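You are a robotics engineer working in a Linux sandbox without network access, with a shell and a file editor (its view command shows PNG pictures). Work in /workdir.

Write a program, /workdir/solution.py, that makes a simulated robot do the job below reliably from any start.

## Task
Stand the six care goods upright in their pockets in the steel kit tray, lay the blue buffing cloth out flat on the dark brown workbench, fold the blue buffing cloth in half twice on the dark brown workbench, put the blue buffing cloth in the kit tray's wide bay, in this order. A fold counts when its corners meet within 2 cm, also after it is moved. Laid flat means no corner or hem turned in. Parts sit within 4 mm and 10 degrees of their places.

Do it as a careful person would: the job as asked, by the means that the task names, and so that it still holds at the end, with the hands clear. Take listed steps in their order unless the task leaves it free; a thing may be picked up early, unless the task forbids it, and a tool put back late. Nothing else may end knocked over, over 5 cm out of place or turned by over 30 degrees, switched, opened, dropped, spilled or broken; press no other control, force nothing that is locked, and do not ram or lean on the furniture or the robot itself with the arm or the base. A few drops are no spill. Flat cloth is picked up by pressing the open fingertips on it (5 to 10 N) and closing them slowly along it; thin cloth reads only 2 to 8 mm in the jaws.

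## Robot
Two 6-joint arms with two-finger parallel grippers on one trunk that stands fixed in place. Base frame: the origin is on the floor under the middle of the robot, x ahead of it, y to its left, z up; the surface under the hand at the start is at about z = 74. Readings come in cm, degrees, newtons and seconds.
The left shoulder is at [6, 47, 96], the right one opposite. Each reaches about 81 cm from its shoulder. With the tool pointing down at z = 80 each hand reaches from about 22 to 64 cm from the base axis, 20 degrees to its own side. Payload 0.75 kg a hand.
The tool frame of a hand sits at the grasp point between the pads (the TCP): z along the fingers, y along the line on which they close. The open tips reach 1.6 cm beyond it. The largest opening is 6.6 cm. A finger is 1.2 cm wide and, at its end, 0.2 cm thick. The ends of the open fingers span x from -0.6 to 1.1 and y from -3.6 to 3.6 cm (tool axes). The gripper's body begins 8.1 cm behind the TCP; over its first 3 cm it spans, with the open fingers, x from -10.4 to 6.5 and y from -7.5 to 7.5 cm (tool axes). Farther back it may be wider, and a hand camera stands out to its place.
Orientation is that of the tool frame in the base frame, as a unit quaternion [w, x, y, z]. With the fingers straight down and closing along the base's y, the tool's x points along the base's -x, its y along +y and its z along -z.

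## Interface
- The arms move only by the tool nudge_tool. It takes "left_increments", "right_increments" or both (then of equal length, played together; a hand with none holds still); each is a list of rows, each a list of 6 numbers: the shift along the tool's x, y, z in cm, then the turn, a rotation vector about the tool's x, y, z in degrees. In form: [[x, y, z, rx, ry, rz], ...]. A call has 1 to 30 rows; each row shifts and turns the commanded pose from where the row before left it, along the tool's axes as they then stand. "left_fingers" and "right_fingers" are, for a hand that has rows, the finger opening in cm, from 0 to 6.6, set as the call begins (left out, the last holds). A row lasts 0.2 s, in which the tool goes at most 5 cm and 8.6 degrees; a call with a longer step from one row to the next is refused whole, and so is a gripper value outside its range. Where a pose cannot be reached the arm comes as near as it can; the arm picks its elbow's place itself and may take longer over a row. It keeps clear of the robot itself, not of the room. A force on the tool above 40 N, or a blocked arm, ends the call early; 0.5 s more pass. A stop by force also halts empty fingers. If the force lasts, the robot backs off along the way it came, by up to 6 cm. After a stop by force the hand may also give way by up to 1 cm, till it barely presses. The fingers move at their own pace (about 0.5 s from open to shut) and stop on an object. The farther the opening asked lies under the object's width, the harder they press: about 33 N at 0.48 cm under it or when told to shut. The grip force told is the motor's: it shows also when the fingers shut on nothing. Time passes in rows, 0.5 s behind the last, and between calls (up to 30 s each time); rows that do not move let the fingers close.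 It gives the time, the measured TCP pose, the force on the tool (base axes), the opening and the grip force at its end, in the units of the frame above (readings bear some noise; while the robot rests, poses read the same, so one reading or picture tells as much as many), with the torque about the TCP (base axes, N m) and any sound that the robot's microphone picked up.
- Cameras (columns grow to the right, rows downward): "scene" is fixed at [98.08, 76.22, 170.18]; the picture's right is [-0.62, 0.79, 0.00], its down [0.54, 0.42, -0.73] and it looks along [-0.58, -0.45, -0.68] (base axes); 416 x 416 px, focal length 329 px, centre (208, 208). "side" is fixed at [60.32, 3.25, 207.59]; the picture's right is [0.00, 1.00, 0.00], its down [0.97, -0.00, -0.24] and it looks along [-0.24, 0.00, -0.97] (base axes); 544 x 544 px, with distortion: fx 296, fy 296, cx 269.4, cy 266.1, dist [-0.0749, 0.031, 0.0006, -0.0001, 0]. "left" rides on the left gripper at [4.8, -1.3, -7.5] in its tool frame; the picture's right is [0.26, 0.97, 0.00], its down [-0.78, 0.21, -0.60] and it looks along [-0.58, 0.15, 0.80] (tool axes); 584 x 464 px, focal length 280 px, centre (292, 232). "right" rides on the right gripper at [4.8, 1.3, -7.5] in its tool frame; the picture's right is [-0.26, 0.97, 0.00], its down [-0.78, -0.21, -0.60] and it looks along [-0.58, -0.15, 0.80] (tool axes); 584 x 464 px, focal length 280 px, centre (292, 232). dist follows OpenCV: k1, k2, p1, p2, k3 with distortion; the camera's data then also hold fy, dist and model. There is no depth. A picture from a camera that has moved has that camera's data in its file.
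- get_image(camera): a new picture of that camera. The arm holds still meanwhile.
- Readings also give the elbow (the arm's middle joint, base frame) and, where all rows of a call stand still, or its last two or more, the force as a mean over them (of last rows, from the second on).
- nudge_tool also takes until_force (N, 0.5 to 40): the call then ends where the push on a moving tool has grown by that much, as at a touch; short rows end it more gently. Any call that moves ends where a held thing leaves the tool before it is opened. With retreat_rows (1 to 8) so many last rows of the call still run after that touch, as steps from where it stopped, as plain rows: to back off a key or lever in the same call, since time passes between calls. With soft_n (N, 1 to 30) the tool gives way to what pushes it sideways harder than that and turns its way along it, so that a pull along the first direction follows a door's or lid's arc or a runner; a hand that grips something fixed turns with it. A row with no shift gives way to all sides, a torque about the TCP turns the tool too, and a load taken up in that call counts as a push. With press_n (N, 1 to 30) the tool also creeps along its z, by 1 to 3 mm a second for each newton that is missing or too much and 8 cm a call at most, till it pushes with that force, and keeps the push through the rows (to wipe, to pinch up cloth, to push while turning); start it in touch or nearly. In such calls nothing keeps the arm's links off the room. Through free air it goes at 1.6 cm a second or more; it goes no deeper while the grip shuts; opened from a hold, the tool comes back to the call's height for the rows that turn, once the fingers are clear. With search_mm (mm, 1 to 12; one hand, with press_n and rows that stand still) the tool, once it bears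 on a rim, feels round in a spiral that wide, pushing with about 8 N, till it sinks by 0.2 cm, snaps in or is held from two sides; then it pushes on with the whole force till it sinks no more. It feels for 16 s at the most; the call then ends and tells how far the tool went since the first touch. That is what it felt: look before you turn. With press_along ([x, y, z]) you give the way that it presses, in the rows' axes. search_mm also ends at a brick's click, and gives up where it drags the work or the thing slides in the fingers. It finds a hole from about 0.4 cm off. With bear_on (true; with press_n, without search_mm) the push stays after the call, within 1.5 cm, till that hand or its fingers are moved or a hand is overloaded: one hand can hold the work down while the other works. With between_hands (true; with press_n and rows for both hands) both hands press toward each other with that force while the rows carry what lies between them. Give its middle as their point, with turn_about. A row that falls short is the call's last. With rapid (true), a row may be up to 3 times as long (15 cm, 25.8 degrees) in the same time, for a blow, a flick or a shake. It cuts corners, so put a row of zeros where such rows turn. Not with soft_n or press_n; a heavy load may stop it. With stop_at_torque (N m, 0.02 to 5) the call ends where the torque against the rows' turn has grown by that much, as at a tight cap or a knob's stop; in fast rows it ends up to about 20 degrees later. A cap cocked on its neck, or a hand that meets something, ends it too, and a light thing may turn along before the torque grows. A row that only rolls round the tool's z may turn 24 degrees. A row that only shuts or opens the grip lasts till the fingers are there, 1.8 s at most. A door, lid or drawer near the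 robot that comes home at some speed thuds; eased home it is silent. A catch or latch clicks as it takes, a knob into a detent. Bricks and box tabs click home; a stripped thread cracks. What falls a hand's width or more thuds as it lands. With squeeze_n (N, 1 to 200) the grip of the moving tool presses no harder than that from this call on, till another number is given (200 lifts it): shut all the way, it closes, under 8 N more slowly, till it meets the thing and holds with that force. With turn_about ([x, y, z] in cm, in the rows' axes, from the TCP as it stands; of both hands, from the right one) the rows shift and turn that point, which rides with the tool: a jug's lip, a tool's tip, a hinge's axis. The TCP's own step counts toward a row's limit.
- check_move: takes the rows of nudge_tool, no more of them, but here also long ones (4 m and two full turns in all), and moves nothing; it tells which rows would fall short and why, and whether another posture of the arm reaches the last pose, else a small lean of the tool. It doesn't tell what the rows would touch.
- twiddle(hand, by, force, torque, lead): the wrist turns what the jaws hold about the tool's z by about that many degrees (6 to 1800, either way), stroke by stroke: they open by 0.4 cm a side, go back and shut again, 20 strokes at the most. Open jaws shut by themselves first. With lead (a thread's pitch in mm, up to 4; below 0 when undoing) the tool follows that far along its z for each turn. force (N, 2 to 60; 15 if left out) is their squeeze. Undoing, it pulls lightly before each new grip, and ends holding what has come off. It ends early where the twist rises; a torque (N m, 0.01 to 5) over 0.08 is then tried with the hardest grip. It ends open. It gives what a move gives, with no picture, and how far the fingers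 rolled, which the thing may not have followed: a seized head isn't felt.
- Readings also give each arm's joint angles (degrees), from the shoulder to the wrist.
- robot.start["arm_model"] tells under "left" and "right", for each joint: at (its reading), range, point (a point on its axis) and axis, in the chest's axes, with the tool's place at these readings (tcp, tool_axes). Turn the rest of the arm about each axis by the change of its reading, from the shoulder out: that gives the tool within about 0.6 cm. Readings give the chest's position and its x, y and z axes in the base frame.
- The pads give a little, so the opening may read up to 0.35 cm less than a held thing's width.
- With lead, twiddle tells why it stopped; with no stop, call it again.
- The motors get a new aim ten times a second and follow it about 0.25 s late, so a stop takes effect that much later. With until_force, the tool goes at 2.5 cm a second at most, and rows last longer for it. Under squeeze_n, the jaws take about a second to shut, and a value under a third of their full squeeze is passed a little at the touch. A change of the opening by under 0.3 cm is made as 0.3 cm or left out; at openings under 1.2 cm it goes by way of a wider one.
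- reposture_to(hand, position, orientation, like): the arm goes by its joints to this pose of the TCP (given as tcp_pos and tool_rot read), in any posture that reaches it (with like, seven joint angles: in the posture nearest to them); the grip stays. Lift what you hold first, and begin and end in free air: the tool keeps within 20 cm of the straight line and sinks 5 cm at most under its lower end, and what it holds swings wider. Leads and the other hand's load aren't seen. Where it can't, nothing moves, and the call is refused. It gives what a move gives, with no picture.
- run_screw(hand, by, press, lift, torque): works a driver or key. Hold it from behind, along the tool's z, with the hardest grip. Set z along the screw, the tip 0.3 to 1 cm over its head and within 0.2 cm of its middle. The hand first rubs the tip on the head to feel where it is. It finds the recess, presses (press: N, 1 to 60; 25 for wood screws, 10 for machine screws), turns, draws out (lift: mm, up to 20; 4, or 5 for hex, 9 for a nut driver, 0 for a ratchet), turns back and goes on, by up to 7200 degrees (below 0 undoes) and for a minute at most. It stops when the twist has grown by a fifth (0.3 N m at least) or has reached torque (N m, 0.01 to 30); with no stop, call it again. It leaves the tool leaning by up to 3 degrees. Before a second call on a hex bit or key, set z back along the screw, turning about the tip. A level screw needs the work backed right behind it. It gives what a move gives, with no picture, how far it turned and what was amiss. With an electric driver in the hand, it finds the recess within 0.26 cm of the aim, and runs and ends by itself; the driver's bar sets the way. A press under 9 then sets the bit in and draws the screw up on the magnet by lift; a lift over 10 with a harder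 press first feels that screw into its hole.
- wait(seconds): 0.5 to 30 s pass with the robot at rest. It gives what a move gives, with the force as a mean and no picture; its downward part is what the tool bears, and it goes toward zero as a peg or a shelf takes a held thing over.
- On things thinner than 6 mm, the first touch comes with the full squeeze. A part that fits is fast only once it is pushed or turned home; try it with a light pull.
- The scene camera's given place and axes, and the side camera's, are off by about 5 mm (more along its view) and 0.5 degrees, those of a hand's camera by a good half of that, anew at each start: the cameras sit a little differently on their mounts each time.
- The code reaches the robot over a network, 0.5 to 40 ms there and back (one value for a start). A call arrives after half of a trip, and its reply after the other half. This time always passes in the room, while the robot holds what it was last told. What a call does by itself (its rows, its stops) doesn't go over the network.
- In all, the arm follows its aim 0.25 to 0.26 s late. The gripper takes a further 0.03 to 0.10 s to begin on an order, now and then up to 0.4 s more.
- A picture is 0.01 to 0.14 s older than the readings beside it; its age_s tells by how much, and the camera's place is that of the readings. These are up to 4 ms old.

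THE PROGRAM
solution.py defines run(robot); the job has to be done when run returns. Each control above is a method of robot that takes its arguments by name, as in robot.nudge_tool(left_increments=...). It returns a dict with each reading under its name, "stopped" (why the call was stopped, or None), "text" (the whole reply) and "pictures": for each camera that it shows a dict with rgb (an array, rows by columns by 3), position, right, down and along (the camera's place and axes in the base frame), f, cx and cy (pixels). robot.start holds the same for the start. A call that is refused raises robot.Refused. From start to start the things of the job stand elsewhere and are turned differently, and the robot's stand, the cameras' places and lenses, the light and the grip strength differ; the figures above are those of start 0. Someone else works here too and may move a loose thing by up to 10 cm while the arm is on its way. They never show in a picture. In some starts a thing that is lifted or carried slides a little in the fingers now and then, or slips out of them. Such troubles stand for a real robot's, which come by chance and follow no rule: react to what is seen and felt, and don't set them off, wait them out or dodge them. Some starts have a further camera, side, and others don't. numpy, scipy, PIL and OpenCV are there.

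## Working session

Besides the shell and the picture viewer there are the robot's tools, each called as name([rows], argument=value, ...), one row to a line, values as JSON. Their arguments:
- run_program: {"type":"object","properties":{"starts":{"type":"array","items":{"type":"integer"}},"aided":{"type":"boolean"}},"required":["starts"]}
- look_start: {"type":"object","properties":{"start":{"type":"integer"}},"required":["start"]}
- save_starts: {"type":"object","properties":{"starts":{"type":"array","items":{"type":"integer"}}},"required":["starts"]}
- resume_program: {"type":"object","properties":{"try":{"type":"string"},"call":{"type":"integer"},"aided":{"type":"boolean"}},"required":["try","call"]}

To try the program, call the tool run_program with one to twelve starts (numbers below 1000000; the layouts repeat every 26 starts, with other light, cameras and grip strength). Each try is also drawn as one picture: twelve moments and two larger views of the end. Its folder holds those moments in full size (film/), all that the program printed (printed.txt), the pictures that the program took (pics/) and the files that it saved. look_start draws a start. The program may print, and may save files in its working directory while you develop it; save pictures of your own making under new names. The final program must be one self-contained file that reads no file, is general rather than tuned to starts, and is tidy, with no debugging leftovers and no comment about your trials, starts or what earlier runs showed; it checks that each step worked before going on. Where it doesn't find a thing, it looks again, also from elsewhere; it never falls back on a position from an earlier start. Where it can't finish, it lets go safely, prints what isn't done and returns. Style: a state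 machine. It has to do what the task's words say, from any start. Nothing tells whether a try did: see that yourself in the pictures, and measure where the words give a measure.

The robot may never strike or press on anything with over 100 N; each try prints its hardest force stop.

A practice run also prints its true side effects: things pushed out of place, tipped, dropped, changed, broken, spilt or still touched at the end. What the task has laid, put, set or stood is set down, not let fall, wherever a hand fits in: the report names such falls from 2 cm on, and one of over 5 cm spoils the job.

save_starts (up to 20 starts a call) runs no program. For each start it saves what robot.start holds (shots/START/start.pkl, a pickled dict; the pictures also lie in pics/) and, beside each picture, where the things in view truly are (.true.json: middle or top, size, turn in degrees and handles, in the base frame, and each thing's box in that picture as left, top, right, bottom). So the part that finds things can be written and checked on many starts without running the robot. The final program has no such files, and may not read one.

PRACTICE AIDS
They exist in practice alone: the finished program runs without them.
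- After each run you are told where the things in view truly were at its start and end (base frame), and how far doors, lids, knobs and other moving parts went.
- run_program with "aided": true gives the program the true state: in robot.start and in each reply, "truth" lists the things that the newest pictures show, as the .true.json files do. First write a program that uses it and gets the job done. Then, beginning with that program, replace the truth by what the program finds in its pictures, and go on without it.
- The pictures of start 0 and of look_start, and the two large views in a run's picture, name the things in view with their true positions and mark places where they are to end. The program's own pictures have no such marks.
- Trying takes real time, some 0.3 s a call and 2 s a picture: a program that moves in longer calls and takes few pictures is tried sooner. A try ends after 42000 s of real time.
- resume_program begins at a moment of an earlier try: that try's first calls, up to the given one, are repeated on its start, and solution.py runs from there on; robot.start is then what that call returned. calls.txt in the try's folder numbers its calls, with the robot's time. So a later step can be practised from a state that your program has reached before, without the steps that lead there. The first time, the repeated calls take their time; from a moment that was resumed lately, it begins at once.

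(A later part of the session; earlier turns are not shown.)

View /workdir/v/a.jpg

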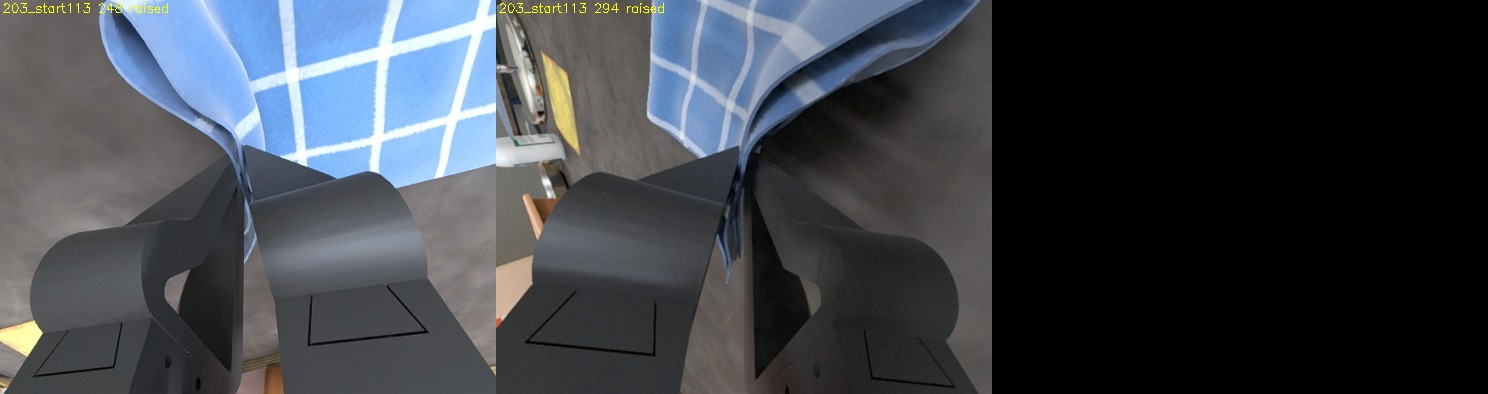

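```bash
cd /workdir; sed -n '/^class Hands/,$p' src/h_hold.py | grep -v '^\s*$' | sed -e '/def take_by_faces/,/def set_down_on/d' | cut -c1-200
```

```text
class Hands:
    """What the hands do with the cloth."""
    def __init__(self, body, calibration):
        self.body, self.calibration = body, calibration
        self.taken_at, self.pinches, self.blanks = {}, {}, {}
    def outlook(self, arm, joints):
        """The view that the open hand would have at these joints."""
        if arm not in self.blanks:
            self.body.set_fingers([arm], OPEN, squeeze_n=200)
            self.blanks[arm] = self.body.look(arm)
        view = copy.copy(self.blanks[arm])
        view.pose = arm.camera_at(joints)[0]
        return view
    def overlook(self, arm, points, clear=82.0):
        """Joints from which a hand sees all the points as well as it can."""
        aims = points.mean(0) + box_points((-4, 0, 4), (-4, 0, 4), (0,))[::2]
        options = [q for aim in aims for q in arm.viewpoints(aim, (22, 27, 33, 40), clear)]
        if not options:
            raise Trouble("the %s hand cannot see the cloth" % arm.side)
        return max(options, key=lambda q: np.log(sharpness(self.outlook(arm, q), points) + 1e-4).sum())
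    def look_from(self, arm, joints):
        self.body.rise(arm, 84)
        self.body.travel(arm, joints, 86, OPEN)
        return self.body.look(arm)
    def look_for(self, sheet, arm, joints, point, radius):
        """Look from these joints. Returns the view and how far from its charted place it shows the cloth round a point."""
        view = self.look_from(arm, joints)
        shift = sheet.offset(view, point, radius)
        if shift is None:
            raise Trouble("the cloth does not lie as it was seen")
        return view, shift
    def over_corner(self, arm, corner, inward, side, clear=82.0):
        """Joints from which a hand sees the cloth's corner well."""
        steps = np.arange(-2.5, 9, 1.4)
        return self.overlook(arm, corner + box_points(steps, steps, (0,))[:, :2] @ np.array([inward, -side]), clear)
    def glance(self, sheet, arm, corner, inward, side):
        """Look from above the cloth's corner. Returns the view and how far from its charted place it shows it."""
        self.body.park(self.body.other(arm))
        return self.look_for(sheet, arm, self.over_corner(arm, corner, inward, side), corner, 6.0)
    def sight(self, sheet, pinch, point):
        """From above a pinch, see how far from its charted place the cloth round a point lies."""
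        return self.look_for(sheet, pinch.arm, pinch.lookout_joints, point, 6.0)[1]
    def sight_line(self, sheet, pinch, hem, guide):
        """The same for a pinch on the flat cloth's short hem, which `guide` leads to its place beside a white line."""
        view, shift = self.look_for(sheet, pinch.arm, pinch.lookout_joints, hem, 17.0)
        return shift + guide(view, pinch.point + shift + 0.7 * unit(pinch.point - hem) + 0.2 * UP, 2.3)
    def press(self, pinch, opening, force):
        """Set the fingertips down on the cloth; on the bench, that also tells how high they truly are."""
        body, arm = self.body, pinch.arm
        if pinch.joints is None:
            raise Trouble("the %s hand does not reach the cloth" % arm.side)
        body.move(arm, [pinch.tool.shifted(4 * UP), pinch.tool.shifted(1.2 * UP)], 2.5, opening)
        body.settle([arm], 0.22)
        self.slide([pinch], None, force)
        P('  pressed', arm.side, 'lean', pinch.lean, (arm.tool.p - pinch.tool.p).round(1), 'F', arm.force[2])
        if pinch.world.level_at(pinch.point) == BENCH:
            self.calibration.touch(arm, arm.tool.p[2] - pinch.tool.p[2] - 0.1)
    def slide(self, pinches, opening, force):
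        """Set the fingers' opening while the hands go on to pinches close by, bearing down."""
        paths = {pinch.arm: np.linspace(pinch.arm.goal, pinch.pressing(force), 5)[1:] for pinch in pinches}
        self.body.follow(paths, opening, free=False, squeeze_n=60)
    def press_astride(self, pinch, force, guide):
        """Set the fingertips down, and again until `guide` sees them in their place. Returns the pinch then."""
        self.press(pinch, CELL, force)
        for _ in range(3):
            shift = guide(self.body.look(pinch.arm), pinch.arm.tool.apply(FINGERTIP), 1.3)
            P('  centre', shift[:2].round(2))
            if norm(shift) < 0.22:
                break
            pinch = pinch.nudged(0.8 * shift)
            self.press(pinch, CELL, force)
        return pinch
    def pinch(self, pinch, inward, guide=None):
        """Press the open fingertips on the cloth, draw the outer one to the inner one and lift a little. Returns the pinch then.
        The closing fingers push the soft arm aside. It lifts from where it then is, since springing back would pleat the cloth."""
        body, arm = self.body, pinch.arm
        for force, least in ((7, 0.16), (9, 0.12)):
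            if guide:
                pinch = self.press_astride(pinch, force, guide)
            else:
                self.press(pinch, SPREAD, force)
            shut = pinch.nudged(pinch.sideways(inward) * SPREAD / 2)
            self.taken_at[arm] = shut.tool
            with contextlib.suppress(Slip):
                self.slide([shut], 0.0, force)
            P('  aside', flat(arm.tool.p - shut.tool.p)[:2], (arm.tool.p - shut.tool.p)[2].round(2))
            shut = shut.nudged(flat(arm.tool.p - shut.tool.p))
            with contextlib.suppress(Slip):
                body.follow({arm: [shut.pressing(4)] + (arm.line([shut.tool.shifted(2 * UP)], 1.0, seed=shut.joints) or [])}, 0.0, free=False)
            P('  pinched', arm.side, arm.opening, flat(arm.tool.p - shut.tool.p)[:2])
            if self.holding(arm, least):
                self.pinches[arm] = shut
                return shut
        raise Trouble("the %s hand does not get hold of the cloth" % arm.side)
    def arch(self, grip):
        """Gather the end into an arch that is high enough to stand by itself."""
        body, arm = self.body, grip.stroker
        self.press(grip.stroke, OPEN, 5.5)
        with contextlib.suppress(Slip):
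            body.follow({arm: [arm.goal] * 2}, grip.gathered, free=False, squeeze_n=200)
        with contextlib.suppress(Slip):
            body.move(arm, [grip.stroke.tool.shifted(1.3 * UP)], 1.0, grip.gathered + 0.5, free=False)
        body.move(arm, [grip.stroke.tool.shifted(3.5 * UP)], 1.5, OPEN, free=False)
    def smooth(self, pinch, opening):
        """Press the fingertips astride an arch and part them, so that it lies flat again."""
        self.set_down_on(pinch, opening)
        self.body.follow({pinch.arm: [pinch.arm.goal] * 3}, OPEN, free=False)
        self.body.move(pinch.arm, [pinch.tool.shifted(4 * UP)], 1.5, free=False)
    def pat(self, world, arm, corner, inward, start):
        """Push a corner that may stand up outward with the shut fingertips, from so far inside it, and press it down."""
        body = self.body
        for yaw in heading(corner - arm.shoulder) + vec(0, 45, -45, 90, -90, 135, -135):
            above, *poses = (reaching(arm, corner + inside * inward + height * UP, pointing_down(yaw))
                             for inside, height in ((start, 10), (start, 1.2), (0.8, 0.95), (0.8, 0.0), (0.8, 10)))
            joints = arm.joints_for(above, np.zeros(6))
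            if joints is not None and passage(world, {arm: joints}, [[pose] for pose in poses], 0.3, 1.0):
                body.rise(arm, 84)
                body.travel(arm, joints, 84, 0.8)
                body.move(arm, poses[:1], 2.0)
                body.settle([arm], 0.25, 2)
                P('  pat', arm.side, (arm.tool.p - poses[0].p).round(1), arm.force[2])
                body.move(arm, poses[1:3], 0.5, free=False)
                P('  pat', arm.side, (arm.tool.p - poses[2].p).round(1), arm.force[2])
                body.move(arm, poses[3:], 2.0, free=False)
                return
        P('  no pat')
    def stroke(self, pinches, force):
        """Take a hand that bears on the cloth along through pinches, and lift it."""
        arm, last = pinches[0].arm, pinches[-1].tool
        self.body.follow({arm: [pinch.pressing(force) for pinch in pinches + pinches[-1:]]}, free=False)
        P('  stroke', arm.side, (arm.tool.p - last.p).round(1))
        self.body.move(arm, [last.shifted(2 * UP), last.shifted(5 * UP)], 1.5, free=False)
    def slide_under(self, grip):
        """Feel for the bench with the lower finger, and slide it along the bench in under the arch."""
        body, arm = self.body, grip.arm
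        body.settle([arm], 0.2)
        CLOTH('arch', grip)
        body.move(arm, [grip.lower_tip(-1.4, -0.8)], 0.4, free=False)
        floor = grip.tip_of(arm.tool)[1]
        P('  touch', grip.tip_of(arm.tool), arm.force)
        body.move(arm, [grip.lower_tip(-1.2, floor - 0.25), grip.lower_tip(grip.depth - 1.1, floor - 0.25)], 0.5, free=False)
        P('  slid', grip.tip_of(arm.tool), arm.force)
        lag = np.clip(grip.depth - 1.1 - grip.tip_of(arm.tool)[0], 0, 1.2)
        body.move(arm, [grip.lower_tip(grip.depth - 1.1 + lag, floor - 0.1), grip.lower_tip(grip.depth, floor + 0.6)], 0.5, free=False)
        P('  in', grip.tip_of(arm.tool))
    def shut_on(self, grip, thickness):
        """Lie over, slide in, shut the fingers and raise the end. It is let go again if it is thinner than that or a layer stays behind."""
        body, arm = self.body, grip.arm
        body.move(arm, grip.lying_over(), 2.5, grip.GAPE)
        self.slide_under(grip)
        body.follow({arm: arm.line([grip.shut()], 1.0, 3)}, 0.0, free=False)
        CLOTH('shut %.2f' % arm.opening, grip)
        if thickness < arm.opening < 2.0:
            body.move(arm, grip.raising(), 2.0, free=False)
            if not grip.left_behind(body.look(arm)):
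                CLOTH('raised %.2f' % arm.opening, grip, False)
                self.taken_at[arm], self.pinches[arm] = grip.shut(), None
                return
            CLOTH('raised %.2f' % arm.opening, grip, False)
            body.move(arm, grip.raising()[-2::-1] + [grip.shut()], 1.5, free=False)
        body.follow({arm: arm.line([grip.lower_tip(grip.depth - 0.5, 0.6)], 1.0, 3)}, grip.GAPE, free=False)
        raise Trouble("the fingers do not hold all the layers")
        """Come over a pinch and bear lightly on the cloth there with the open fingertips."""
        self.body.rise(pinch.arm, 82)
        above = (pinch.arm.joints_for(pinch.tool.shifted(height * UP), pinch.joints) for height in (10, 7, 5, 4))
        self.body.travel(pinch.arm, next((q for q in above if q is not None), None), 84, opening)
        self.press(pinch, opening, 4.5)
    def lay_down(self, arm, laying, leaving):
        """Take the cloth through the poses, open the fingers and withdraw."""
        self.body.move(arm, laying, 2.0, free=False)
        if not self.holding(arm):
            raise Trouble("the cloth has left the fingers")
        self.body.follow({arm: arm.line([laying[-1].shifted(0.45 * UP)], 1.0, 2)}, 2.2, free=False)
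        self.taken_at.clear()
        self.body.move(arm, leaving, 1.5, free=False)
    def holding(self, arm, least=0.12):
        return arm in self.taken_at and least < arm.opening < 2.0
    def carry(self, carry, stations, step=2.5):
        self.body.move_both(dict(zip(carry.arms, zip(*carry.stages(stations)))), step, free=False)
        carry.station = stations[-1]
        if not all(self.holding(arm) for arm in carry.arms):
            raise Trouble("the cloth has left the fingers")
    def stretch(self, carry, step, most):
        """Part the hands until the cloth between them holds them back; let it come to rest at that span, and return it."""
        while True:
            span = norm(np.subtract(*[arm.tool.apply(FINGERTIP) for arm in carry.arms]))
            P('  span %.1f lag %.2f' % (span, carry.station[4] - span))
            step = 1.2 if carry.station[4] - span > 0.45 else step
            if carry.station[4] - span > 0.75 or carry.station[4] + step > most:
                break
            self.carry(carry, [carry.station + vec(0, 0, 0, 0, step)])
        self.carry(carry, [vec(*carry.station[:4], span)])
        self.body.wait(1.0)
        return span
    def iron(self, strokes):
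        """Land the fingertips and part them under pressure, so that the pinched pleats lie flat again."""
        fitting = [all(pinch.joints is not None for pinch in stroke) for stroke in strokes]
        P('  iron', fitting)
        self.body.move_both({landed.arm: [reaching(landed.arm, landed.point + 1.2 * UP, landed.level) if not fits
                                          else landed.tool.shifted(0.4 * UP)] for (landed, _), fits in zip(strokes, fitting)}, 1.5, free=False)
        for pinches, opening in zip(zip(*itertools.compress(strokes, fitting)), (None, SPREAD + 0.4)):
            self.slide(pinches, opening, 4)
    def let_go(self, carry, opening):
        """Open the fingers and draw them up and away."""
        self.body.set_fingers(carry.arms, opening)
        self.taken_at.clear()
        paths = {}
        for arm, tip in zip(carry.arms, carry.tips(carry.station)):
            tool, away = arm.tool_at(arm.goal), unit(flat(arm.shoulder - tip)) * vec(np.clip((tip[0] - 28) / 8, 0, 1), 1, 1)
            paths[arm] = [tool.shifted(3 * UP + away), tool.shifted(10 * UP + 5 * away)]
        self.body.move_both(paths, 1.5, free=False)
    def put_back(self):
        """Lower what the hands hold to where they took it, let go, and rise."""
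        body = self.body
        tools = {arm: tool for arm, tool in self.taken_at.items() if self.holding(arm, 0.02)}
        if tools:
            above = lambda arm: tools[arm].shifted(max(arm.tool.p[2] - tools[arm].p[2], 2) * UP)
            far = [arm for arm in tools if norm(flat(arm.tool.p - tools[arm].p)) > 8]
            if far and len(tools) == 1:
                body.rise(far[0], BENCH + 29)
            for stage in (above, lambda arm: tools[arm].shifted(0.8 * UP)):
                goals = {arm: arm.joints_for(stage(arm), np.zeros(6)) for arm in tools}
                if all(q is not None for q in goals.values()):
                    count = max(len(arm.sweep(q)) for arm, q in goals.items())
                    body.follow({arm: np.linspace(arm.goal, q, 2 * count + 1)[1:] for arm, q in goals.items()}, free=False)
        body.set_fingers(body.arms, SPREAD, squeeze_n=200)
        self.taken_at.clear()
        for arm in body.arms:
            body.rise(arm)
```

```bash
cd /workdir; sed -n '600,660p' runs/202_start43/calls.txt | cut -c1-150; ls runs/202_start43; cat src/dev3.py | cut -c1-220 | head -70
```

```text
600 874.1 s get_image
601 877.7 s nudge_tool
602 877.7 s get_image
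603 879.1 s nudge_tool
604 879.8 s nudge_tool
605 881.1 s nudge_tool
606 882.4 s nudge_tool
607 883.6 s nudge_tool
608 889.3 s nudge_tool
609 889.3 s get_image
610 890.7 s nudge_tool
611 891.4 s nudge_tool
612 892.8 s nudge_tool
613 894.1 s nudge_tool
614 895.2 s nudge_tool
615 900.6 s nudge_tool
616 901.4 s nudge_tool
617 902.1 s nudge_tool
618 902.8 s nudge_tool
619 903.5 s nudge_tool
620 904.3 s nudge_tool
621 905.0 s nudge_tool
622 905.8 s nudge_tool
623 907.3 s wait
624 912.6 s nudge_tool
625 914.0 s nudge_tool
626 915.3 s nudge_tool
627 916.6 s nudge_tool
628 917.3 s nudge_tool
629 919.7 s nudge_tool
630 920.4 s reposture_to
631 921.1 s reposture_to
632 922.4 s nudge_tool
633 923.1 s nudge_tool
634 928.2 s nudge_tool
635 931.6 s nudge_tool
636 931.6 s get_image
637 934.9 s nudge_tool
638 934.9 s get_image
639 936.5 s nudge_tool
640 936.5 s get_image
641 944.1 s nudge_tool
642 944.1 s get_image
643 945.5 s nudge_tool
644 946.8 s nudge_tool
645 948.2 s nudge_tool
646 949.3 s nudge_tool
647 950.6 s nudge_tool
648 951.4 s nudge_tool
649 952.7 s nudge_tool
650 954.0 s nudge_tool
651 955.1 s nudge_tool
652 961.0 s nudge_tool
653 961.0 s get_image
654 962.4 s nudge_tool
655 963.1 s nudge_tool
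656 964.4 s nudge_tool
657 965.8 s nudge_tool
658 966.9 s nudge_tool
659 970.8 s nudge_tool
660 971.5 s nudge_tool
calls.txt
ck_1019.pkz
ck_1028.pkz
ck_1066.pkz
ck_1083.pkz
ck_1104.pkz
ck_1146.pkz
ck_1183.pkz
ck_1224.pkz
ck_300.pkz
ck_401.pkz
ck_408.pkz
ck_428.pkz
ck_450.pkz
ck_495.pkz
ck_529.pkz
ck_564.pkz
ck_600.pkz
ck_679.pkz
ck_718.pkz
ck_756.pkz
ck_794.pkz
ck_814.pkz
ck_894.pkz
ck_916.pkz
ck_951.pkz
ck_997.pkz
film
film.png
log.pkl
out.txt
pics
printed.txt
sheet_0428.jpg
sheet_0450.jpg
sheet_0495.jpg
sheet_0529.jpg
sheet_0564.jpg
sheet_0600.jpg
sheet_0640.jpg
sheet_0679.jpg
sheet_0718.jpg
sheet_0756.jpg
sheet_0794.jpg
sheet_0859.jpg
sheet_0894.jpg
sheet_0916.jpg
sheet_0951.jpg
sheet_0997.jpg
sheet_1019.jpg
sheet_1066.jpg
sheet_1083.jpg
sheet_1146.jpg
sheet_1183.jpg
sheet_1224.jpg
solution.py


import pickle, time
LOG=[]; OUT=open('out.txt','w'); T0=time.time(); WHY=collections.Counter()
np.set_printoptions(linewidth=200,suppress=True,precision=2,legacy='1.25')
class Spy:
    def __init__(s,r): s.r=r; s.start=r.start; s.Refused=r.Refused; s.clock=r.start.get('clock',0); s.truth=r.start.get('truth'); s.n=0; s.last=r.start; s.aided='truth' in r.start; SPY.append(s)
    def __getattr__(s,name):
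        def call(**k):
            try: r=getattr(s.r,name)(**k)
            except s.Refused as e: P('REFUSED',name,str(e)[:200]); s.n+=1; raise
            s.n+=1; s.clock=r.get('clock',s.clock); s.truth=r.get('truth',s.truth); s.aided|='truth' in r
            if 'clock' in r: s.last=r
            extra={k:v for k,v in r.items() if k not in ('text','pictures','truth','stopped','clock','chest position','chest axes') and not k.startswith(('left_','right_')) and 'joints allow' not in k and 'stops so far' 
            if extra and name!='get_image': P('EXTRA',name,str(extra)[:400])
            if r.get('stopped'): P('STOPPED',name,r['stopped'])
            return r
        return call
V={}; SPY=[]; JOBS=[]; GAUGE=[np.zeros(3)]
def P(*a): print('[%d %.0fs]'%(SPY[0].n,SPY[0].clock),*a,file=OUT,flush=True)
def true(name): return [t for t in (SPY[0].truth or []) if name in t['name']]
def CLOTH(tag,grip=None,look=True):
    if not SPY[0].aided: return
    cams=JOBS[0].body.fixed_cameras
    if tag.startswith(('arch','shut')) and not OPT.get('deep'): return P(' ',tag)
    if grip is not None and look: JOBS[0].body.look(grip.arm); LOG[-1]['tag']=tag
    if tag in('decide','FINAL') or grip is not None: cams=[None]+cams
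    TRUTH.clear()
    for cam in cams:
        if cam: SPY[0].get_image(camera=cam)
        if true('blue'): break
    else: return P('TRUE',tag,'not seen')
    t=true('blue')[0]; tr=true('steel kit tray')
    if tr: GAUGE[0]=flat(JOBS[0].world.tray.p-tr[0]['centre'])
    c=np.array(t['own_corners'])+GAUGE[0]; d=np.sort(spatial.distance.pdist(c)); h=np.sort(spatial.distance.pdist(c[:,:2]))
    TRUTH[:]=[d,t]
    if tag in('down','FINAL','hang'):
        l=JOBS[0].world.tray.local(c); P('TRUE',tag,'x',(l[:,0]-BAY).round(1),'y',l[:,1].round(1),'z',(c[:,2]-FLOOR).round(1),'top',t['top_z'],'max %.1f'%d[-1])
    elif grip is None: P('TRUE',tag,'open',t['lies_open'],'top',t['top_z'],(c-BENCH*UP).round(1).tolist(),'gaps',d.round(1),'level %.1f'%h[-1])
    else: P('TRUE',tag,'in',((c-grip.hem)@grip.inward).round(1),'side',((c-grip.hem)@grip.side).round(1),'z',(c[:,2]-BENCH).round(1),'top',t['top_z'],'max %.1f'%d[-1])
def LAYERS(tag,l,ways):
    txt='LAYERS %-6s est %s %.1f %s'%(tag,l.gaps.round(1),norm(l.gaps),'FLAP'*int(l.flap))
    if true('blue'):
        c=np.array(true('blue')[0]['own_corners'])+GAUGE[0]; k=np.argsort(np.linalg.norm(c-l.outer,axis=1))[:2] if tag=='before' else range(4); k=sorted(k); c=c[k]; e=(c-l.outer)@ways.T
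        txt+=' | true %s end %s side %s z %s max %.1f top %s'%(list(k),e[:,0].round(1),e[:,1].round(1),(c[:,2]-BENCH).round(1),spatial.distance.pdist(c).max(),true('blue')[0]['top_z'])
    P(txt)
VIEWS=[]; TRUTH=[]; OPT=eval('dict(%s)'%open('/workdir/opts.txt').read())
def EXTRA(job,point,tag='bay',ds=(26,30,34),clear=87):
    a=job.left; qs=list(itertools.islice(a.viewpoints(point,ds,clear),24)); got=qs[:1]
    while qs and len(got)<3: got.append(max(qs,key=lambda q:min(norm(a.camera_at(q)[0].p-a.camera_at(g)[0].p) for g in got)))
    for q in got: job.body.travel(a,q,fingers=OPEN); job.body.look(a); LOG[-1]['tag']=tag
_decide=ClothJob.decide
def decide(s):
    r=_decide(s); P('VERDICT',r.__name__)
    if OPT.get('spots') and s.done>1:
        f,size=s.sheet.rectangle()
        if s.done==2:
            for a in s.arms:
                q=next(a.viewpoints(f.apply((0,a.sign*13,0.5)),(24,28,32),81),None); s.body.park(s.body.other(a))
                if q is not None: s.body.travel(a,q,fingers=OPEN); s.body.look(a); LOG[-1]['tag']='strip'
        else: s.body.park(s.right); EXTRA(s,f.p+UP,'quarter',(22,26,30),82)
    if TRUTH and OPT.get('gate'):
        d,t=TRUTH
        if r.__name__=='fold_again' and d[1]>2.3: P('GATE strip'); s.done=0; r=s.spread
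        if r.__name__=='stow' and d[-1]>3.2: P('GATE quarter'); s.done=0; r=s.pull
    return None if OPT.get('once') and r.__name__ in('spread','pull','turn_over') and any(k[0]=='first fold' for k in s.attempts) else r
ClothJob.decide=decide
_add=Sheet.add
def add(s,v):
    if not s.sharpness.any(): VIEWS.clear()
```

```bash
cd /workdir; sed -n '/^class Job/,$p' src/j_job.py | grep -v '^\s*$' | grep -v '^\s*P(' | cut -c1-190
```

```text
class Job(Machine):
    """Gets to know the bench and the arms, and stands the goods in their pockets."""
    def __init__(self, robot):
        super().__init__()
        self.body = Body(robot)
        self.left, self.right = self.body.arms
        self.calibration = self.world = self.grain = self.blank = None
        self.transfer = self.held = self.raking = self.tray_home = self.tray_goal = None
        self.troubled = set()
    def visit(self, arm, poses):
        """Look from those of the poses, all high above the bench, that are in reach."""
        views = []
        for x, y, z, yaw, lean in poses:
            q = arm.joints_for(Pose([x, y, z], pointing_down(yaw, lean)), np.zeros(6))
            if q is not None:
                self.body.travel(arm, q, fingers=OPEN)
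                views.append(self.body.look(arm))
        return views
    # getting to know the bench and the arms
    def wake(self):
        for arm in self.body.arms:
            self.body.synchronise(arm)
        return self.find_tray
    @staticmethod
    def calibrated(arm):
        return arm.mount is not arm.given_mount
    def guess_tray(self):
        """The tray's rough place by the fixed cameras, or by the left hand's if they do not show it well."""
        for arm in self.body.arms:
            self.body.park(arm)
        guesses = [search_tray(self.body.picture(camera)) for camera in self.body.fixed_cameras]
        if max(score for score, _ in guesses) < 0.3 or not self.attempt("tray by the fixed cameras", 2):
            self.attempts["tray by the fixed cameras"] = 0
            guesses = [search_tray(view) for view in self.visit(self.left, MORE_SURVEY_POSES)]
        return max(guesses, key=lambda guess: guess[0])[1]
    def find_tray(self):
        for arm in self.body.arms:
            arm.errors[:] = 0
        self.calibration = Calibration(self.body.arms, self.guess_tray())
        return self.calibrate_left
    def calibrate_left(self):
        """Learn the left arm's faults from how it sees the tray from several sides."""
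        arm, calibration = self.left, self.calibration
        self.blank = self.body.look(arm)
        views, options, good = [self.blank], calibration.viewpoints(arm, self.blank), 0
        while good < 5:
            if not options or len(views) > good + 3:
                raise Trouble("the tray is not where it was seen")
            q, _ = options.pop(int(np.argmax([calibration.gain(arm, *option) for option in options])))
            self.body.travel(arm, q, fingers=OPEN)
            views.append(self.body.look(arm))
            align_view(views[-1], calibration.tray)
            share, information = fit_view(views[-1], calibration.tray)
            good += share > 0.7 and calibration.add(arm, views[-1], information)
        arm.mount = fit_mount(arm, views)
        self.world = World(calibration.tray)
        return self.survey
    def calibrate_right(self):
        """Learn the right arm's faults from the bench's mottle, as the left hand's camera charted it."""
        arm = self.right
        self.body.park(self.left)
        views, good = self.visit(arm, RIGHT_POSES), 0
        for view in views:
            view.pose = arm.camera_at(view.q)[0]
            matches, information = fit_to_bench(view, self.grain)
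            good += matches >= 12 and self.calibration.add(arm, view, information, of_tray=False)
        if good < 3:
            raise Trouble("the right hand's camera does not know the bench again")
        arm.mount = fit_mount(arm, views)
        self.body.park(arm)
        return self.choose
    def locate_tray(self):
        """Look at the whole tray with the empty left hand, and find it anew if it has been moved. Returns the view."""
        arm, world = self.left, self.world
        self.body.park(self.right)
        for tries in range(4):
            places = list(itertools.islice(arm.viewpoints(world.tray.apply([STRIP / 2, 0, FOAM]), (28, 33, 38), 87), 8))
            if not places:
                break
            self.body.travel(arm, places[tries * 3 % len(places)], fingers=OPEN)
            view = self.body.look(arm)
            world.tray_touched()
            if world.track_tray(view):
                return view
            world.move_tray(search_tray(view, world.tray.p[:2] - 34, world.tray.p[:2] + 34)[1])
            world.tray_touched(3)
            if world.track_tray(view):
                return view
            world.move_tray(self.guess_tray())
        raise Trouble("the tray is not found")
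    # the goods
    def seated(self, view, pocket):
        """How well a view shows a good standing in its pocket, from 0 to 1."""
        thing = self.world.in_pocket(pocket)
        miss = thing.pose.twist_to(thing.fit(view, np.eye(3), (0.2, 0.2, 0.4, 2, 2, 2), 0.5).pose)
        return thing.score * (norm(miss[:2]) < 0.7 and miss[2] < 0.6 and norm(miss[3:5]) < 9)
    def occupant(self, views, pocket):
        """The good that the views show at a pocket: seated in it, or loose and caught on its edge; or None."""
        world, thing = self.world, self.world.in_pocket(pocket, True)
        views = [world.unblocked(view, thing) for view in views]
        views = [view for view in views if view.shows(view.project(thing.points[thing.points[:, 2] > FOAM])).mean() > 0.5][:3]
        scores = [self.seated(view, pocket) for view in views]
        if views and min(scores) < 0.8:
            for view in views:
                tilted = caught(thing, view)
                rivals = [tilted.at(tilted.pose).fit(other, np.eye(3), (0.2, 0.2, 0.4, 2, 2, 2), 0.5).score for other in views]
                if tilted.pose.R[2, 2] < 0.985 and np.mean(rivals) > max(np.mean(scores) + 0.1, 0.6):
                    return Thing(thing.kind, tilted.pose)
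        known = any(other.pocket == pocket and other.checked for other in world.things)
        return thing if max(scores, default=known) > (0.3 if known else 0.62) else None
    def identify(self, views):
        """Work out from the views which goods stand in their pockets and where the others are."""
        world = self.world
        world.things = list(filter(None, [self.occupant(views, pocket) for pocket in range(len(POCKETS))]))
        for name, kind in KINDS.items():
            placed = [thing for thing in world.things if thing.kind is kind]
            lacking, loose = sum(pocket[0] == name for pocket in POCKETS) - len(placed), []
            for upright in (True, False):
                if sum(thing.score > 0.8 for thing in loose) < lacking:
                    for level, view in itertools.product((BENCH, FLOOR, FOAM), views):
                        loose += spot(view, kind, lambda p: world.on_bench(p) and world.level_at(p) == level, level, upright)
                    loose = distinct([thing for thing in loose if thing.score > 0.6
                                      and all(norm(thing.middle - other.middle) > 3 for other in placed)], views)
            world.things += loose[:lacking]
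    def survey(self):
        """Find the tray and all the goods, in their pockets or not."""
        views = [self.locate_tray()] + self.visit(self.left, SURVEY_POSES)
        if self.grain is None:
            grains = [bench_grain(view) for view in views]
            self.grain = sum(grain for grain, _ in grains) / np.maximum(sum(bare for _, bare in grains), 1)
        self.identify(views)
        if len(self.world.things) < len(POCKETS):
            views += self.visit(self.left, MORE_SURVEY_POSES)
            self.identify(views)
        self.world.chart(views)
        for t in self.world.things: P(t.kind.name, t.pocket, round(t.score, 2), t.middle, round(heading(t.pose.R[:, 0])), t.upright)  #D
        return self.choose if self.calibrated(self.right) else self.calibrate_right
    def choose(self):
        loose = [thing for thing in self.world.things if thing.pocket is None and self.attempts[thing.kind.name] < 20]
        self.transfer = plan_next(self.world, self.body.arms, loose)
        if self.transfer is None:
            self.raking = next(filter(None, (plan_raking(self.world, self.left, thing) for thing in loose if not thing.upright)), None)
            if self.raking and self.attempt("rake", 6):
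                return self.rake
            done = sum(thing.pocket is not None for thing in self.world.things) == len(POCKETS)
            return self.slide_tray if done or not self.attempt("look for more goods", 2) else self.survey
        self.attempts[self.transfer.thing.kind.name] += 1
        t = self.transfer; P('PLAN', t.thing.kind.name, t.arm.side, 'lean', t.lean, 'askew', t.askew, 'width', t.width, 'pocket', t.pocket, t.thing.middle, '->', t.target.p, 'cost %.1f' % t.
        return self.approach
    def rake(self):
        """Draw a fallen thing out to where the fingers can close on it."""
        body, arm = self.body, self.left
        above, near, *stroke, clear = self.raking
        body.park(self.right)
        body.travel(arm, arm.joints_for(above, np.zeros(6)), 85, 1.0)
        body.move(arm, [near], 2.0)
        body.settle([arm], 0.25)
        body.move(arm, stroke, 0.4, free=False)
        body.move(arm, [clear], 2.0, free=False)
        return self.survey
    def approach(self):
        """Bring the open hand near the thing and look at it closely."""
        transfer, body = self.transfer, self.body
        arm, thing = transfer.arm, transfer.thing
        body.park(body.other(arm))
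        body.rise(arm)
        body.travel(arm, transfer.viewpoint(self.blank), 85, transfer.wide)
        view = body.look(arm)
        before = thing.pose  #D
        postures = (True, False) if thing.kind in self.troubled else (thing.upright,)
        others = [other for upright in postures
                  for other in spot(view, thing.kind, lambda p: norm(p - thing.middle) < 4, thing.points[:, 2].min(), upright)
                  if min(self.world.things, key=lambda known: norm(flat(known.middle - other.middle))) is thing]
        thing.refit(view)
        best = max([thing] + others, key=lambda one: one.score + 0.1 * one.sharpness + 0.04 * (one is thing))
        if best is not thing and best.score > 0.7:
            thing.pose = best.pose
            return self.choose
        if thing.score < 0.55:
            raise Trouble("the %s is not where it was seen" % thing.kind.name)
        if any(arm.joints_for(tool, transfer.joints) is None for tool in transfer.way_in()):
            return self.choose
        return self.grip
    def grip(self):
        """Lower the fingers round the thing, shut them and lift it a little."""
        transfer, body = self.transfer, self.body
        arm, thing = transfer.arm, transfer.thing
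        high, standoff, tool = transfer.way_in()
        body.travel(arm, arm.joints_for(high, transfer.joints), 85)
        body.move(arm, [standoff], 2.0)
        body.settle([arm], 0.4)
        view = body.look(arm)
        if view.shows(view.project(thing.points)).mean() > 0.5 and thing.agreement(view) < 0.35:
            raise Trouble("the %s is not under the hand" % thing.kind.name)
        body.move(arm, [tool], 1.0)
        before = thing.pose  #D
        thing.fit(body.look(arm), np.eye(3), (1, 1, 0.2, 0.3, 0.3, 5 * bool(thing.kind.symmetry) + 0.1), 0.6)
        if thing.score < 0.45:
            raise Trouble("the %s is not between the fingers" % thing.kind.name)
        tool = thing.pose @ transfer.approach
        if norm(arm.tool.p - tool.p) > 0.3 and arm.joints_for(tool) is not None:
            body.move(arm, [tool], 0.6, free=False)
            body.settle([arm], 0.3)
        body.fingers([arm], 0.0, squeeze_n=thing.kind.squeeze)
        if not transfer.width - 0.6 < arm.opening < transfer.width + 0.5 + abs(transfer.askew) / 20:
            raise Trouble("the fingers did not close on the %s" % thing.kind.name)
        if transfer.askew:
            thing.pose = resting(thing.kind, about_z(transfer.askew) @ thing.pose.R, thing.middle[:2]).pose
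            return self.release
        self.held = transfer.grasp.inverse()
        body.move(arm, [arm.tool_at(arm.goal).shifted(3.0 * UP)], 1.0, free=False)
        self.look_at_held()
        return self.carry
    def holds(self):
        return self.held is not None and self.transfer.arm.opening > self.transfer.width - 0.7
    def look_at_held(self, pocket=None):
        """Measure how the thing sits in the fingers, also with its foot in a pocket; returns the view."""
        arm, kind = self.transfer.arm, self.transfer.thing.kind
        if not self.holds():
            raise Trouble("the %s has left the fingers" % kind.name)
        view, tool = self.body.look(arm), arm.tool
        thing = Thing(kind, None, pocket).at(tool @ self.held).refit_held(view, tool)
        before = self.held  #D
        if thing.score > 0.45:
            self.held = tool.inverse() @ thing.pose
        LOG[-1]['held'] = (kind.name, thing.pose.p, thing.pose.R)
        view.hide(thing.points, 5)
        return view
    def carry(self):
        transfer = self.transfer
        arm = transfer.arm
        end = (transfer.target @ self.held.inverse()).shifted((3.6 if transfer.pocket is not None else 2.0) * UP)
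        joints = arm.line(transfer.path(self.world, arm.tool_at(arm.goal), end, self.held), 2.2)
        if joints is None:
            high = arm.joints_for(end.shifted(6 * UP), np.zeros(6))
            if high is None:
                raise Trouble("the %s hand cannot carry the %s there" % (arm.side, transfer.thing.kind.name))
            self.body.rise(arm, 90)
            self.body.travel(arm, high, 90)
            self.body.move(arm, [end], 2.0)
        else:
            self.body.follow({arm: joints})
        return self.set_down if transfer.pocket is None else self.seat
    def set_down(self):
        """Stand the held thing on the bench."""
        transfer, body = self.transfer, self.body
        arm, kind = transfer.arm, transfer.thing.kind
        self.look_at_held()
        tool = transfer.target @ self.held.inverse()
        if self.world.gaps(tool.apply(gripper_cloud(transfer.width)), transfer.thing).min() < -0.5:
            raise Trouble("the %s has swung round in the fingers" % kind.name)
        body.move(arm, [tool.shifted(1.0 * UP)], 1.2)
        body.settle([arm], 0.3)
        body.move(arm, [tool.shifted(-0.35 * UP)], 0.4, free=False)
        transfer.thing.pose = resting(kind, transfer.target.R, (arm.tool @ self.held).apply(kind.middle)[:2]).pose
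        return self.release
    def seat(self):
        """Line the held thing up over its pocket by sight and ease it in, a corner first.
        Where it catches on the edge, it leans away from there, and the next try goes a little that way."""
        transfer, body, world = self.transfer, self.body, self.world
        arm, place = transfer.arm, world.tray.inverse() @ transfer.target
        tool_for = lambda pose: seat @ pose.shifted(aside) @ self.held.inverse()
        straight = lambda height: tool_for(Pose(height * UP, np.eye(3)))
        height = lambda: seat.local((arm.tool @ self.held).p)[2]
        lean = lambda: flat((seat.inverse() @ arm.tool @ self.held).R[:, 2])
        seat, aside = transfer.target, np.zeros(3)
        for tries in range(5):
            world.tray_touched(1.0 if tries else 0.5)
            sighting = world.track_tray(self.look_at_held())
            for rise in (7, 12):
                if (not sighting or sighting[1] > 0.12) and arm.joints_for(straight(rise)) is not None:
                    body.move(arm, [straight(rise)], 2.0)
                    sighting = world.track_tray(self.look_at_held()) or sighting
            if not sighting:
                raise Trouble("the tray is not where it was seen")
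            seat, transfer.target = sighting[0] @ place, world.tray @ place
            entries = transfer.entries(world, self.held)
            if not entries:
                break
            above, *inward = entries[tries // 2 % len(entries)]
            body.move(arm, [tool_for(above.shifted(0.8 * UP))], 1.6)
            body.move(arm, [tool_for(above)], 0.5)
            sighting = world.track_tray(self.look_at_held()) or sighting
            seat = sighting[0] @ place
            body.move(arm, [tool_for(inward[0])], 0.3, free=False)
            body.move(arm, [tool_for(pose) for pose in inward[1:]], 0.35, free=False)
            self.look_at_held(transfer.pocket)
            if height() < 1.55 and norm(lean()) < 0.17:
                lowest = max(0.05, FOAM + 0.1 - straight(0).apply(finger_points(1, 0))[:, 2].min())
                body.move(arm, [straight(0.7), straight(min(lowest, 0.7))], 0.4, free=False)
                self.look_at_held(transfer.pocket)
                if height() < lowest + 0.7 and norm(lean()) < 0.17:
                    transfer.thing.pose, transfer.thing.pocket = transfer.target, transfer.pocket
                    return self.release
            if norm(lean()) > 0.12:
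                aside = np.clip(aside + 0.22 * unit(lean()), -0.4, 0.4)
            body.move(arm, [arm.tool_at(arm.goal).shifted(2.4 * UP)], 0.6, free=False)
        raise Trouble("the %s does not go into its pocket" % transfer.thing.kind.name)
    def release(self):
        """Let go and back off; what was put in a pocket is checked."""
        transfer, body = self.transfer, self.body
        arm = transfer.arm
        body.fingers([arm], transfer.wide if transfer.pocket is None else transfer.loose)
        self.held = None
        body.move(arm, [transfer.standoff(arm.tool_at(arm.goal))], 1.2, free=False)
        body.rise(arm)
        if transfer.pocket is not None:
            body.fingers([arm], OPEN)
            close = body.look(arm)
            views = (close, self.locate_tray())
            found = self.occupant(views, transfer.pocket)
            if found is None:
                raise Trouble("the %s does not sit in its pocket" % transfer.thing.kind.name)
            self.world.things[self.world.things.index(transfer.thing)] = found
        return self.choose
    def put_aside(self):
        """Stand the held thing somewhere on the bench, or else lay it there, to be taken anew."""
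        transfer = copy.copy(self.transfer)
        arm = transfer.arm
        foot = (arm.tool @ self.held).apply(transfer.thing.kind.points)[:, 2].min()
        self.body.move(arm, [arm.tool_at(arm.goal).shifted(max(RIM + 0.4 - foot, 0) * UP)], 0.8, free=False)
        self.look_at_held()
        transfer.thing.pose, transfer.joints = arm.tool @ self.held, arm.goal
        transfer.grasp = transfer.approach = self.held.inverse()
        R = transfer.thing.pose.R
        for posture in (np.eye(3), turn(np.degrees(np.arcsin(R[2, 2])) * unit(np.cross(UP, R[:, 2]))) @ R):
            plan = plan_standing(self.world, [transfer], posture, self.left.shoulder[:2])
            if plan:
                self.transfer = plan
                return self.carry
        return self.let_down
    def let_down(self):
        """Lower the held thing onto whatever is under it."""
        transfer, held, self.held = self.transfer, self.held, None
        tool = transfer.arm.tool_at(transfer.arm.goal)
        points = tool.apply(np.vstack([gripper_cloud(transfer.width), held.apply(transfer.thing.kind.points)]))
        depth = next(depth for depth in itertools.count(0, 0.3) if self.world.gaps(points - depth * UP, transfer.thing).min() < 0.3)
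        self.body.move(transfer.arm, [tool.shifted(-depth * UP)], 1.0, free=False)
        return self.back_off
    # room for the cloth
    def make_way(self):
        """A tray that stands between the arms leaves them little room for the cloth; it goes aside, as far as the bench allows."""
        tray = self.world.tray
        rows = np.arange(tray.p[1], 80, 0.5)
        bare = [on_chart(self.world.bare, box_points(np.arange(26, 70, 0.5), (y,), (0,))).mean() > 0.2 for y in rows]
        distance = min(29, rows[np.argmin(bare)] - 15.5) - tray.p[1]
        pockets_on_left = tray.R[1, 0] < -0.5
        if distance > 3 and not pockets_on_left:
            self.tray_home, self.tray_goal = tray.p, tray.p + vec(0, distance, 0)
        return self.slide_tray
    def tidy_up(self):
        """See that the goods still stand in their pockets, and the tray in its own place."""
        self.tray_goal = self.tray_home
        return self.survey
    def slide_tray(self):
        """Push the tray toward its goal, if it has one, with both fingertips on its left wall."""
        if self.tray_goal is None:
            return None
        self.locate_tray()
        body, arm, tray = self.body, self.left, self.world.tray
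        left = max(np.vstack([tray.R.T, -tray.R.T]), key=lambda axis: axis[1])
        distance = (self.tray_goal - tray.p) @ left
        if abs(distance) < 1.5 or not self.attempt("slide the tray", 8):
            return None
        wall = np.abs(left @ tray.R[:, :2]) @ TRAY_HALF
        way, end = np.sign(distance) * left, abs(distance)
        above, *poses = (reaching(arm, tray.p + wall * left + along * way + (FLOOR + height) * UP, pointing_down(heading(-left)))
                         for along, height in ((-3, 11), (-3, 1), (end - 0.7, 1), (end - 2.5, 1), (end - 2.5, 11)))
        body.travel(arm, arm.joints_for(above, np.zeros(6)), 85, OPEN)
        body.move(arm, poses, 0.9, free=False)
        return self.slide_tray
    # when a step fails
    def recover(self, state):
        going_on = self.attempt("trouble", 30)
        if self.transfer and state != self.approach:
            self.troubled.add(self.transfer.thing.kind)
        if self.holds():
            return self.put_aside if going_on and state != self.put_aside else self.let_down
        return self.back_off if going_on else None
    def let_go(self):
        """Open the hand that worked last, and lift both hands clear."""
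        self.held = None
        for arm in self.body.arms:
            if arm.tool.p[2] < 90 and self.transfer and arm is self.transfer.arm:
                self.body.fingers([arm], max(arm.opening, self.transfer.loose))
            self.body.rise(arm)
    def back_off(self):
        self.let_go()
        return self.survey if self.world else self.find_tray
    def withdraw(self):
        self.let_go()
        for arm in self.body.arms:
            self.body.park(arm)
    def undone(self):
        filled = [thing.pocket for thing in self.world.things] if self.world else []
        astray = self.tray_home is not None and norm(self.world.tray.p - self.tray_home) > 4
        return (["stand the %s in its pocket" % pocket[0] for number, pocket in enumerate(POCKETS) if number not in filled]
                + ["slide the tray back"] * int(astray))
```

```bash
cd /workdir; sed -n '70,150p' src/dev3.py | cut -c1-230; head -30 src/a_base.py; cat mk.sh; df -h /workdir | tail -1; du -sh runs/202_start43
```

```text
    if not s.sharpness.any(): VIEWS.clear()
    VIEWS.append(v); _add(s,v)
Sheet.add=add
def SHOW(job):
    sheet=job.sheet; im=np.zeros(BENCH_CHART.shape+(3,),np.uint8); best=np.zeros(BENCH_CHART.shape)
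    for v in VIEWS:
        s=sharpness(v,CLOTH_POINTS); b=s>best; im[b]=sample(v.rgb,v.project(CLOTH_POINTS))[b]; best[b]=s[b]
    im=(255*(im/255.)**0.7).astype(np.uint8)
    for t in sheet.tips(): cv2.circle(im,tuple(np.round(BENCH_CHART.cells(t.place)).astype(int).tolist()),4,(255,0,0),1)
    im=cv2.getRectSubPix(im,(260,300),tuple(map(float,BENCH_CHART.cells(sheet.outline.mean(0))))).transpose(1,0,2)[::-1,::-1]
    cv2.imwrite('sheet_%04d.jpg'%SPY[0].n,np.ascontiguousarray(im[:,:,::-1])); P('  views',len(VIEWS))
_look=Body.look
def look(self,arm):
    v=_look(self,arm); v.n=SPY[0].n
    LOG.append(dict(n=SPY[0].n,side=arm.side,q=arm.q.copy(),pose=(v.pose.p,v.pose.R),mount=(arm.mount.p,arm.mount.R),opening=arm.opening,truth=SPY[0].truth,errors=arm.errors.copy(),tint=v.bench_tint))
    return v
Body.look=look
def dump(**k): pickle.dump(dict(log=LOG,start={a:b for a,b in SPY[0].start.items() if a!='pictures'},**k),open('log.pkl','wb'))
def bare_view(v):
    for k in ('smooth','shade','tint','tint_bounds','rgb'): v.__dict__.pop(k,None)
    v.likenesses={}; return v
class Saver(pickle.Pickler):
    def persistent_id(s,o):
        if isinstance(o,type) and globals().get(o.__name__) is o and o.__module__==Pose.__module__: return ('cls',o.__name__)
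        if isinstance(o,Spy): return ('robot',)
        if isinstance(o,Kind): return ('kind',o.name)
        if isinstance(o,np.ndarray) and o.shape[:2]==(464,584) and o.dtype==np.float32: return ('none',)
class Loader(pickle.Unpickler):
    def persistent_load(s,p): return None if p[0]=='none' else globals()[p[1]] if p[0]=='cls' else SPY[0] if p[0]=='robot' else KINDS[p[1]]
def mark(r): return [r['clock']]+list(r['left_tcp_pos'])+list(r['right_tcp_pos'])
def keep(job,state):
    import gzip
    with gzip.open('ck_%d.pkz'%SPY[0].n,'wb',1) as f:
        pickle.dump(dict(n=SPY[0].n,mark=mark(SPY[0].last),state=state),f); Saver(f).dump(job)
    P('KEPT',state)
def opener(f):
    import gzip
    return gzip.open(f,'rb') if f.endswith('z') else open(f,'rb')
def revive():
    import glob
    m=np.array(mark(SPY[0].start)); best=[]
    for f in glob.glob('/workdir/runs/*/ck_*.pk?'):
        h=pickle.load(opener(f)); d=np.abs(np.array(h['mark'])-m); best.append((d[0]*0.05+d[1:].sum(),f))
    d,f=min(best,key=lambda b:(round(b[0],2),[-ord(c) for c in b[1]]))
    with opener(f) as fh: h=pickle.load(fh); job=Loader(fh).load()
    (job.world.__dict__).setdefault('cramped',[]); [getattr(job,'job',job).__dict__.setdefault(*kv) for kv in dict(tray_home=None,tray_goal=None,troubled=set()).items()]; job.__dict__.setdefault('holds',[]); hasattr(job,'hands') a
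    if d>1.0:
        for arm in job.body.arms: job.body.synchronise(arm)
    return job,h['state']
KEEP={'make_way','rake','check_bay','chart_bench','fold_once','fold_again','stow','spread','groom','pull'}
def drive(job,state):
    while state:
        if state.__name__ in KEEP: keep(job,state.__name__)
        if state.__name__ in('spread','pull','turn_over') and time.time()-T0>OPT.get('real',1e9): return P('TIME')
        if state.__name__=='choose' and (not OPT.get('goods',1) or OPT.get('goods')=='auto' and job.world.tray.p[1]>39): return
        if state.__name__ in OPT.get('stop',()): return
        WHY.clear(); t=time.time()
        try: state=state()
        except Exception as trouble:
            import traceback; P('TROUBLE',state.__name__,trouble if isinstance(trouble,Trouble) else 'Error '+traceback.format_exc()); state=job.recover(state)
        if WHY: P('  why',dict(WHY))
Machine.run=drive
def variant():
    L=open('/workdir/variants.txt').read().strip().split('\n'); open('/workdir/variants.txt','w').write('\n'.join(L[1:]+L[:1])); P('VARIANT',L[0]); return eval('dict(%s)'%L[0])
def main(robot):
    if robot.start['clock']<1:
        job=Job(robot); JOBS.append(job); job.run(job.wake); state='finish'
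    else:
        job,state=revive(); JOBS.append(job); V.update(variant())
        for k in V:
            if k.isupper() and len(k)>1: setattr(FaceGrip,k,V[k])
    if isinstance(job,Job):
        job.run(job.make_way); job=ClothJob(job); state='chart_bench'
    job.run(getattr(job,V.get('state',state))); g=job.job; OPT.get('once') or (g.run(g.tidy_up), g.run(g.withdraw)); P('END',job.done,g.undone(),dict(job.attempts))
def run(robot):
    robot=Spy(robot)
    try: main(robot)
    except Exception:
        import traceback; P(traceback.format_exc()); print('EXC')
    P('real',time.time()-T0)
    dump()
import collections
import contextlib
import copy
import dataclasses
import functools
import itertools

import cv2
import numpy as np
from scipy import ndimage, spatial
from scipy.spatial.transform import Rotation

UP = np.array([0.0, 0.0, 1.0])
BENCH = 74.0
TIP = 1.6
OPEN = 6.6


# ---------------------------------------------------------------- geometry

def vec(*values):
    return np.array(values, float)


def unit(v):
    v = np.asarray(v, float)
    return v / max(np.linalg.norm(v), 1e-9)


def norm(v):
#!/bin/bash
cat "$@" > solution.py; python3 -c "import ast;ast.parse(open('solution.py').read())"
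/dev/vda        252G  9.5G   72G  12% /
242M	runs/202_start43
```

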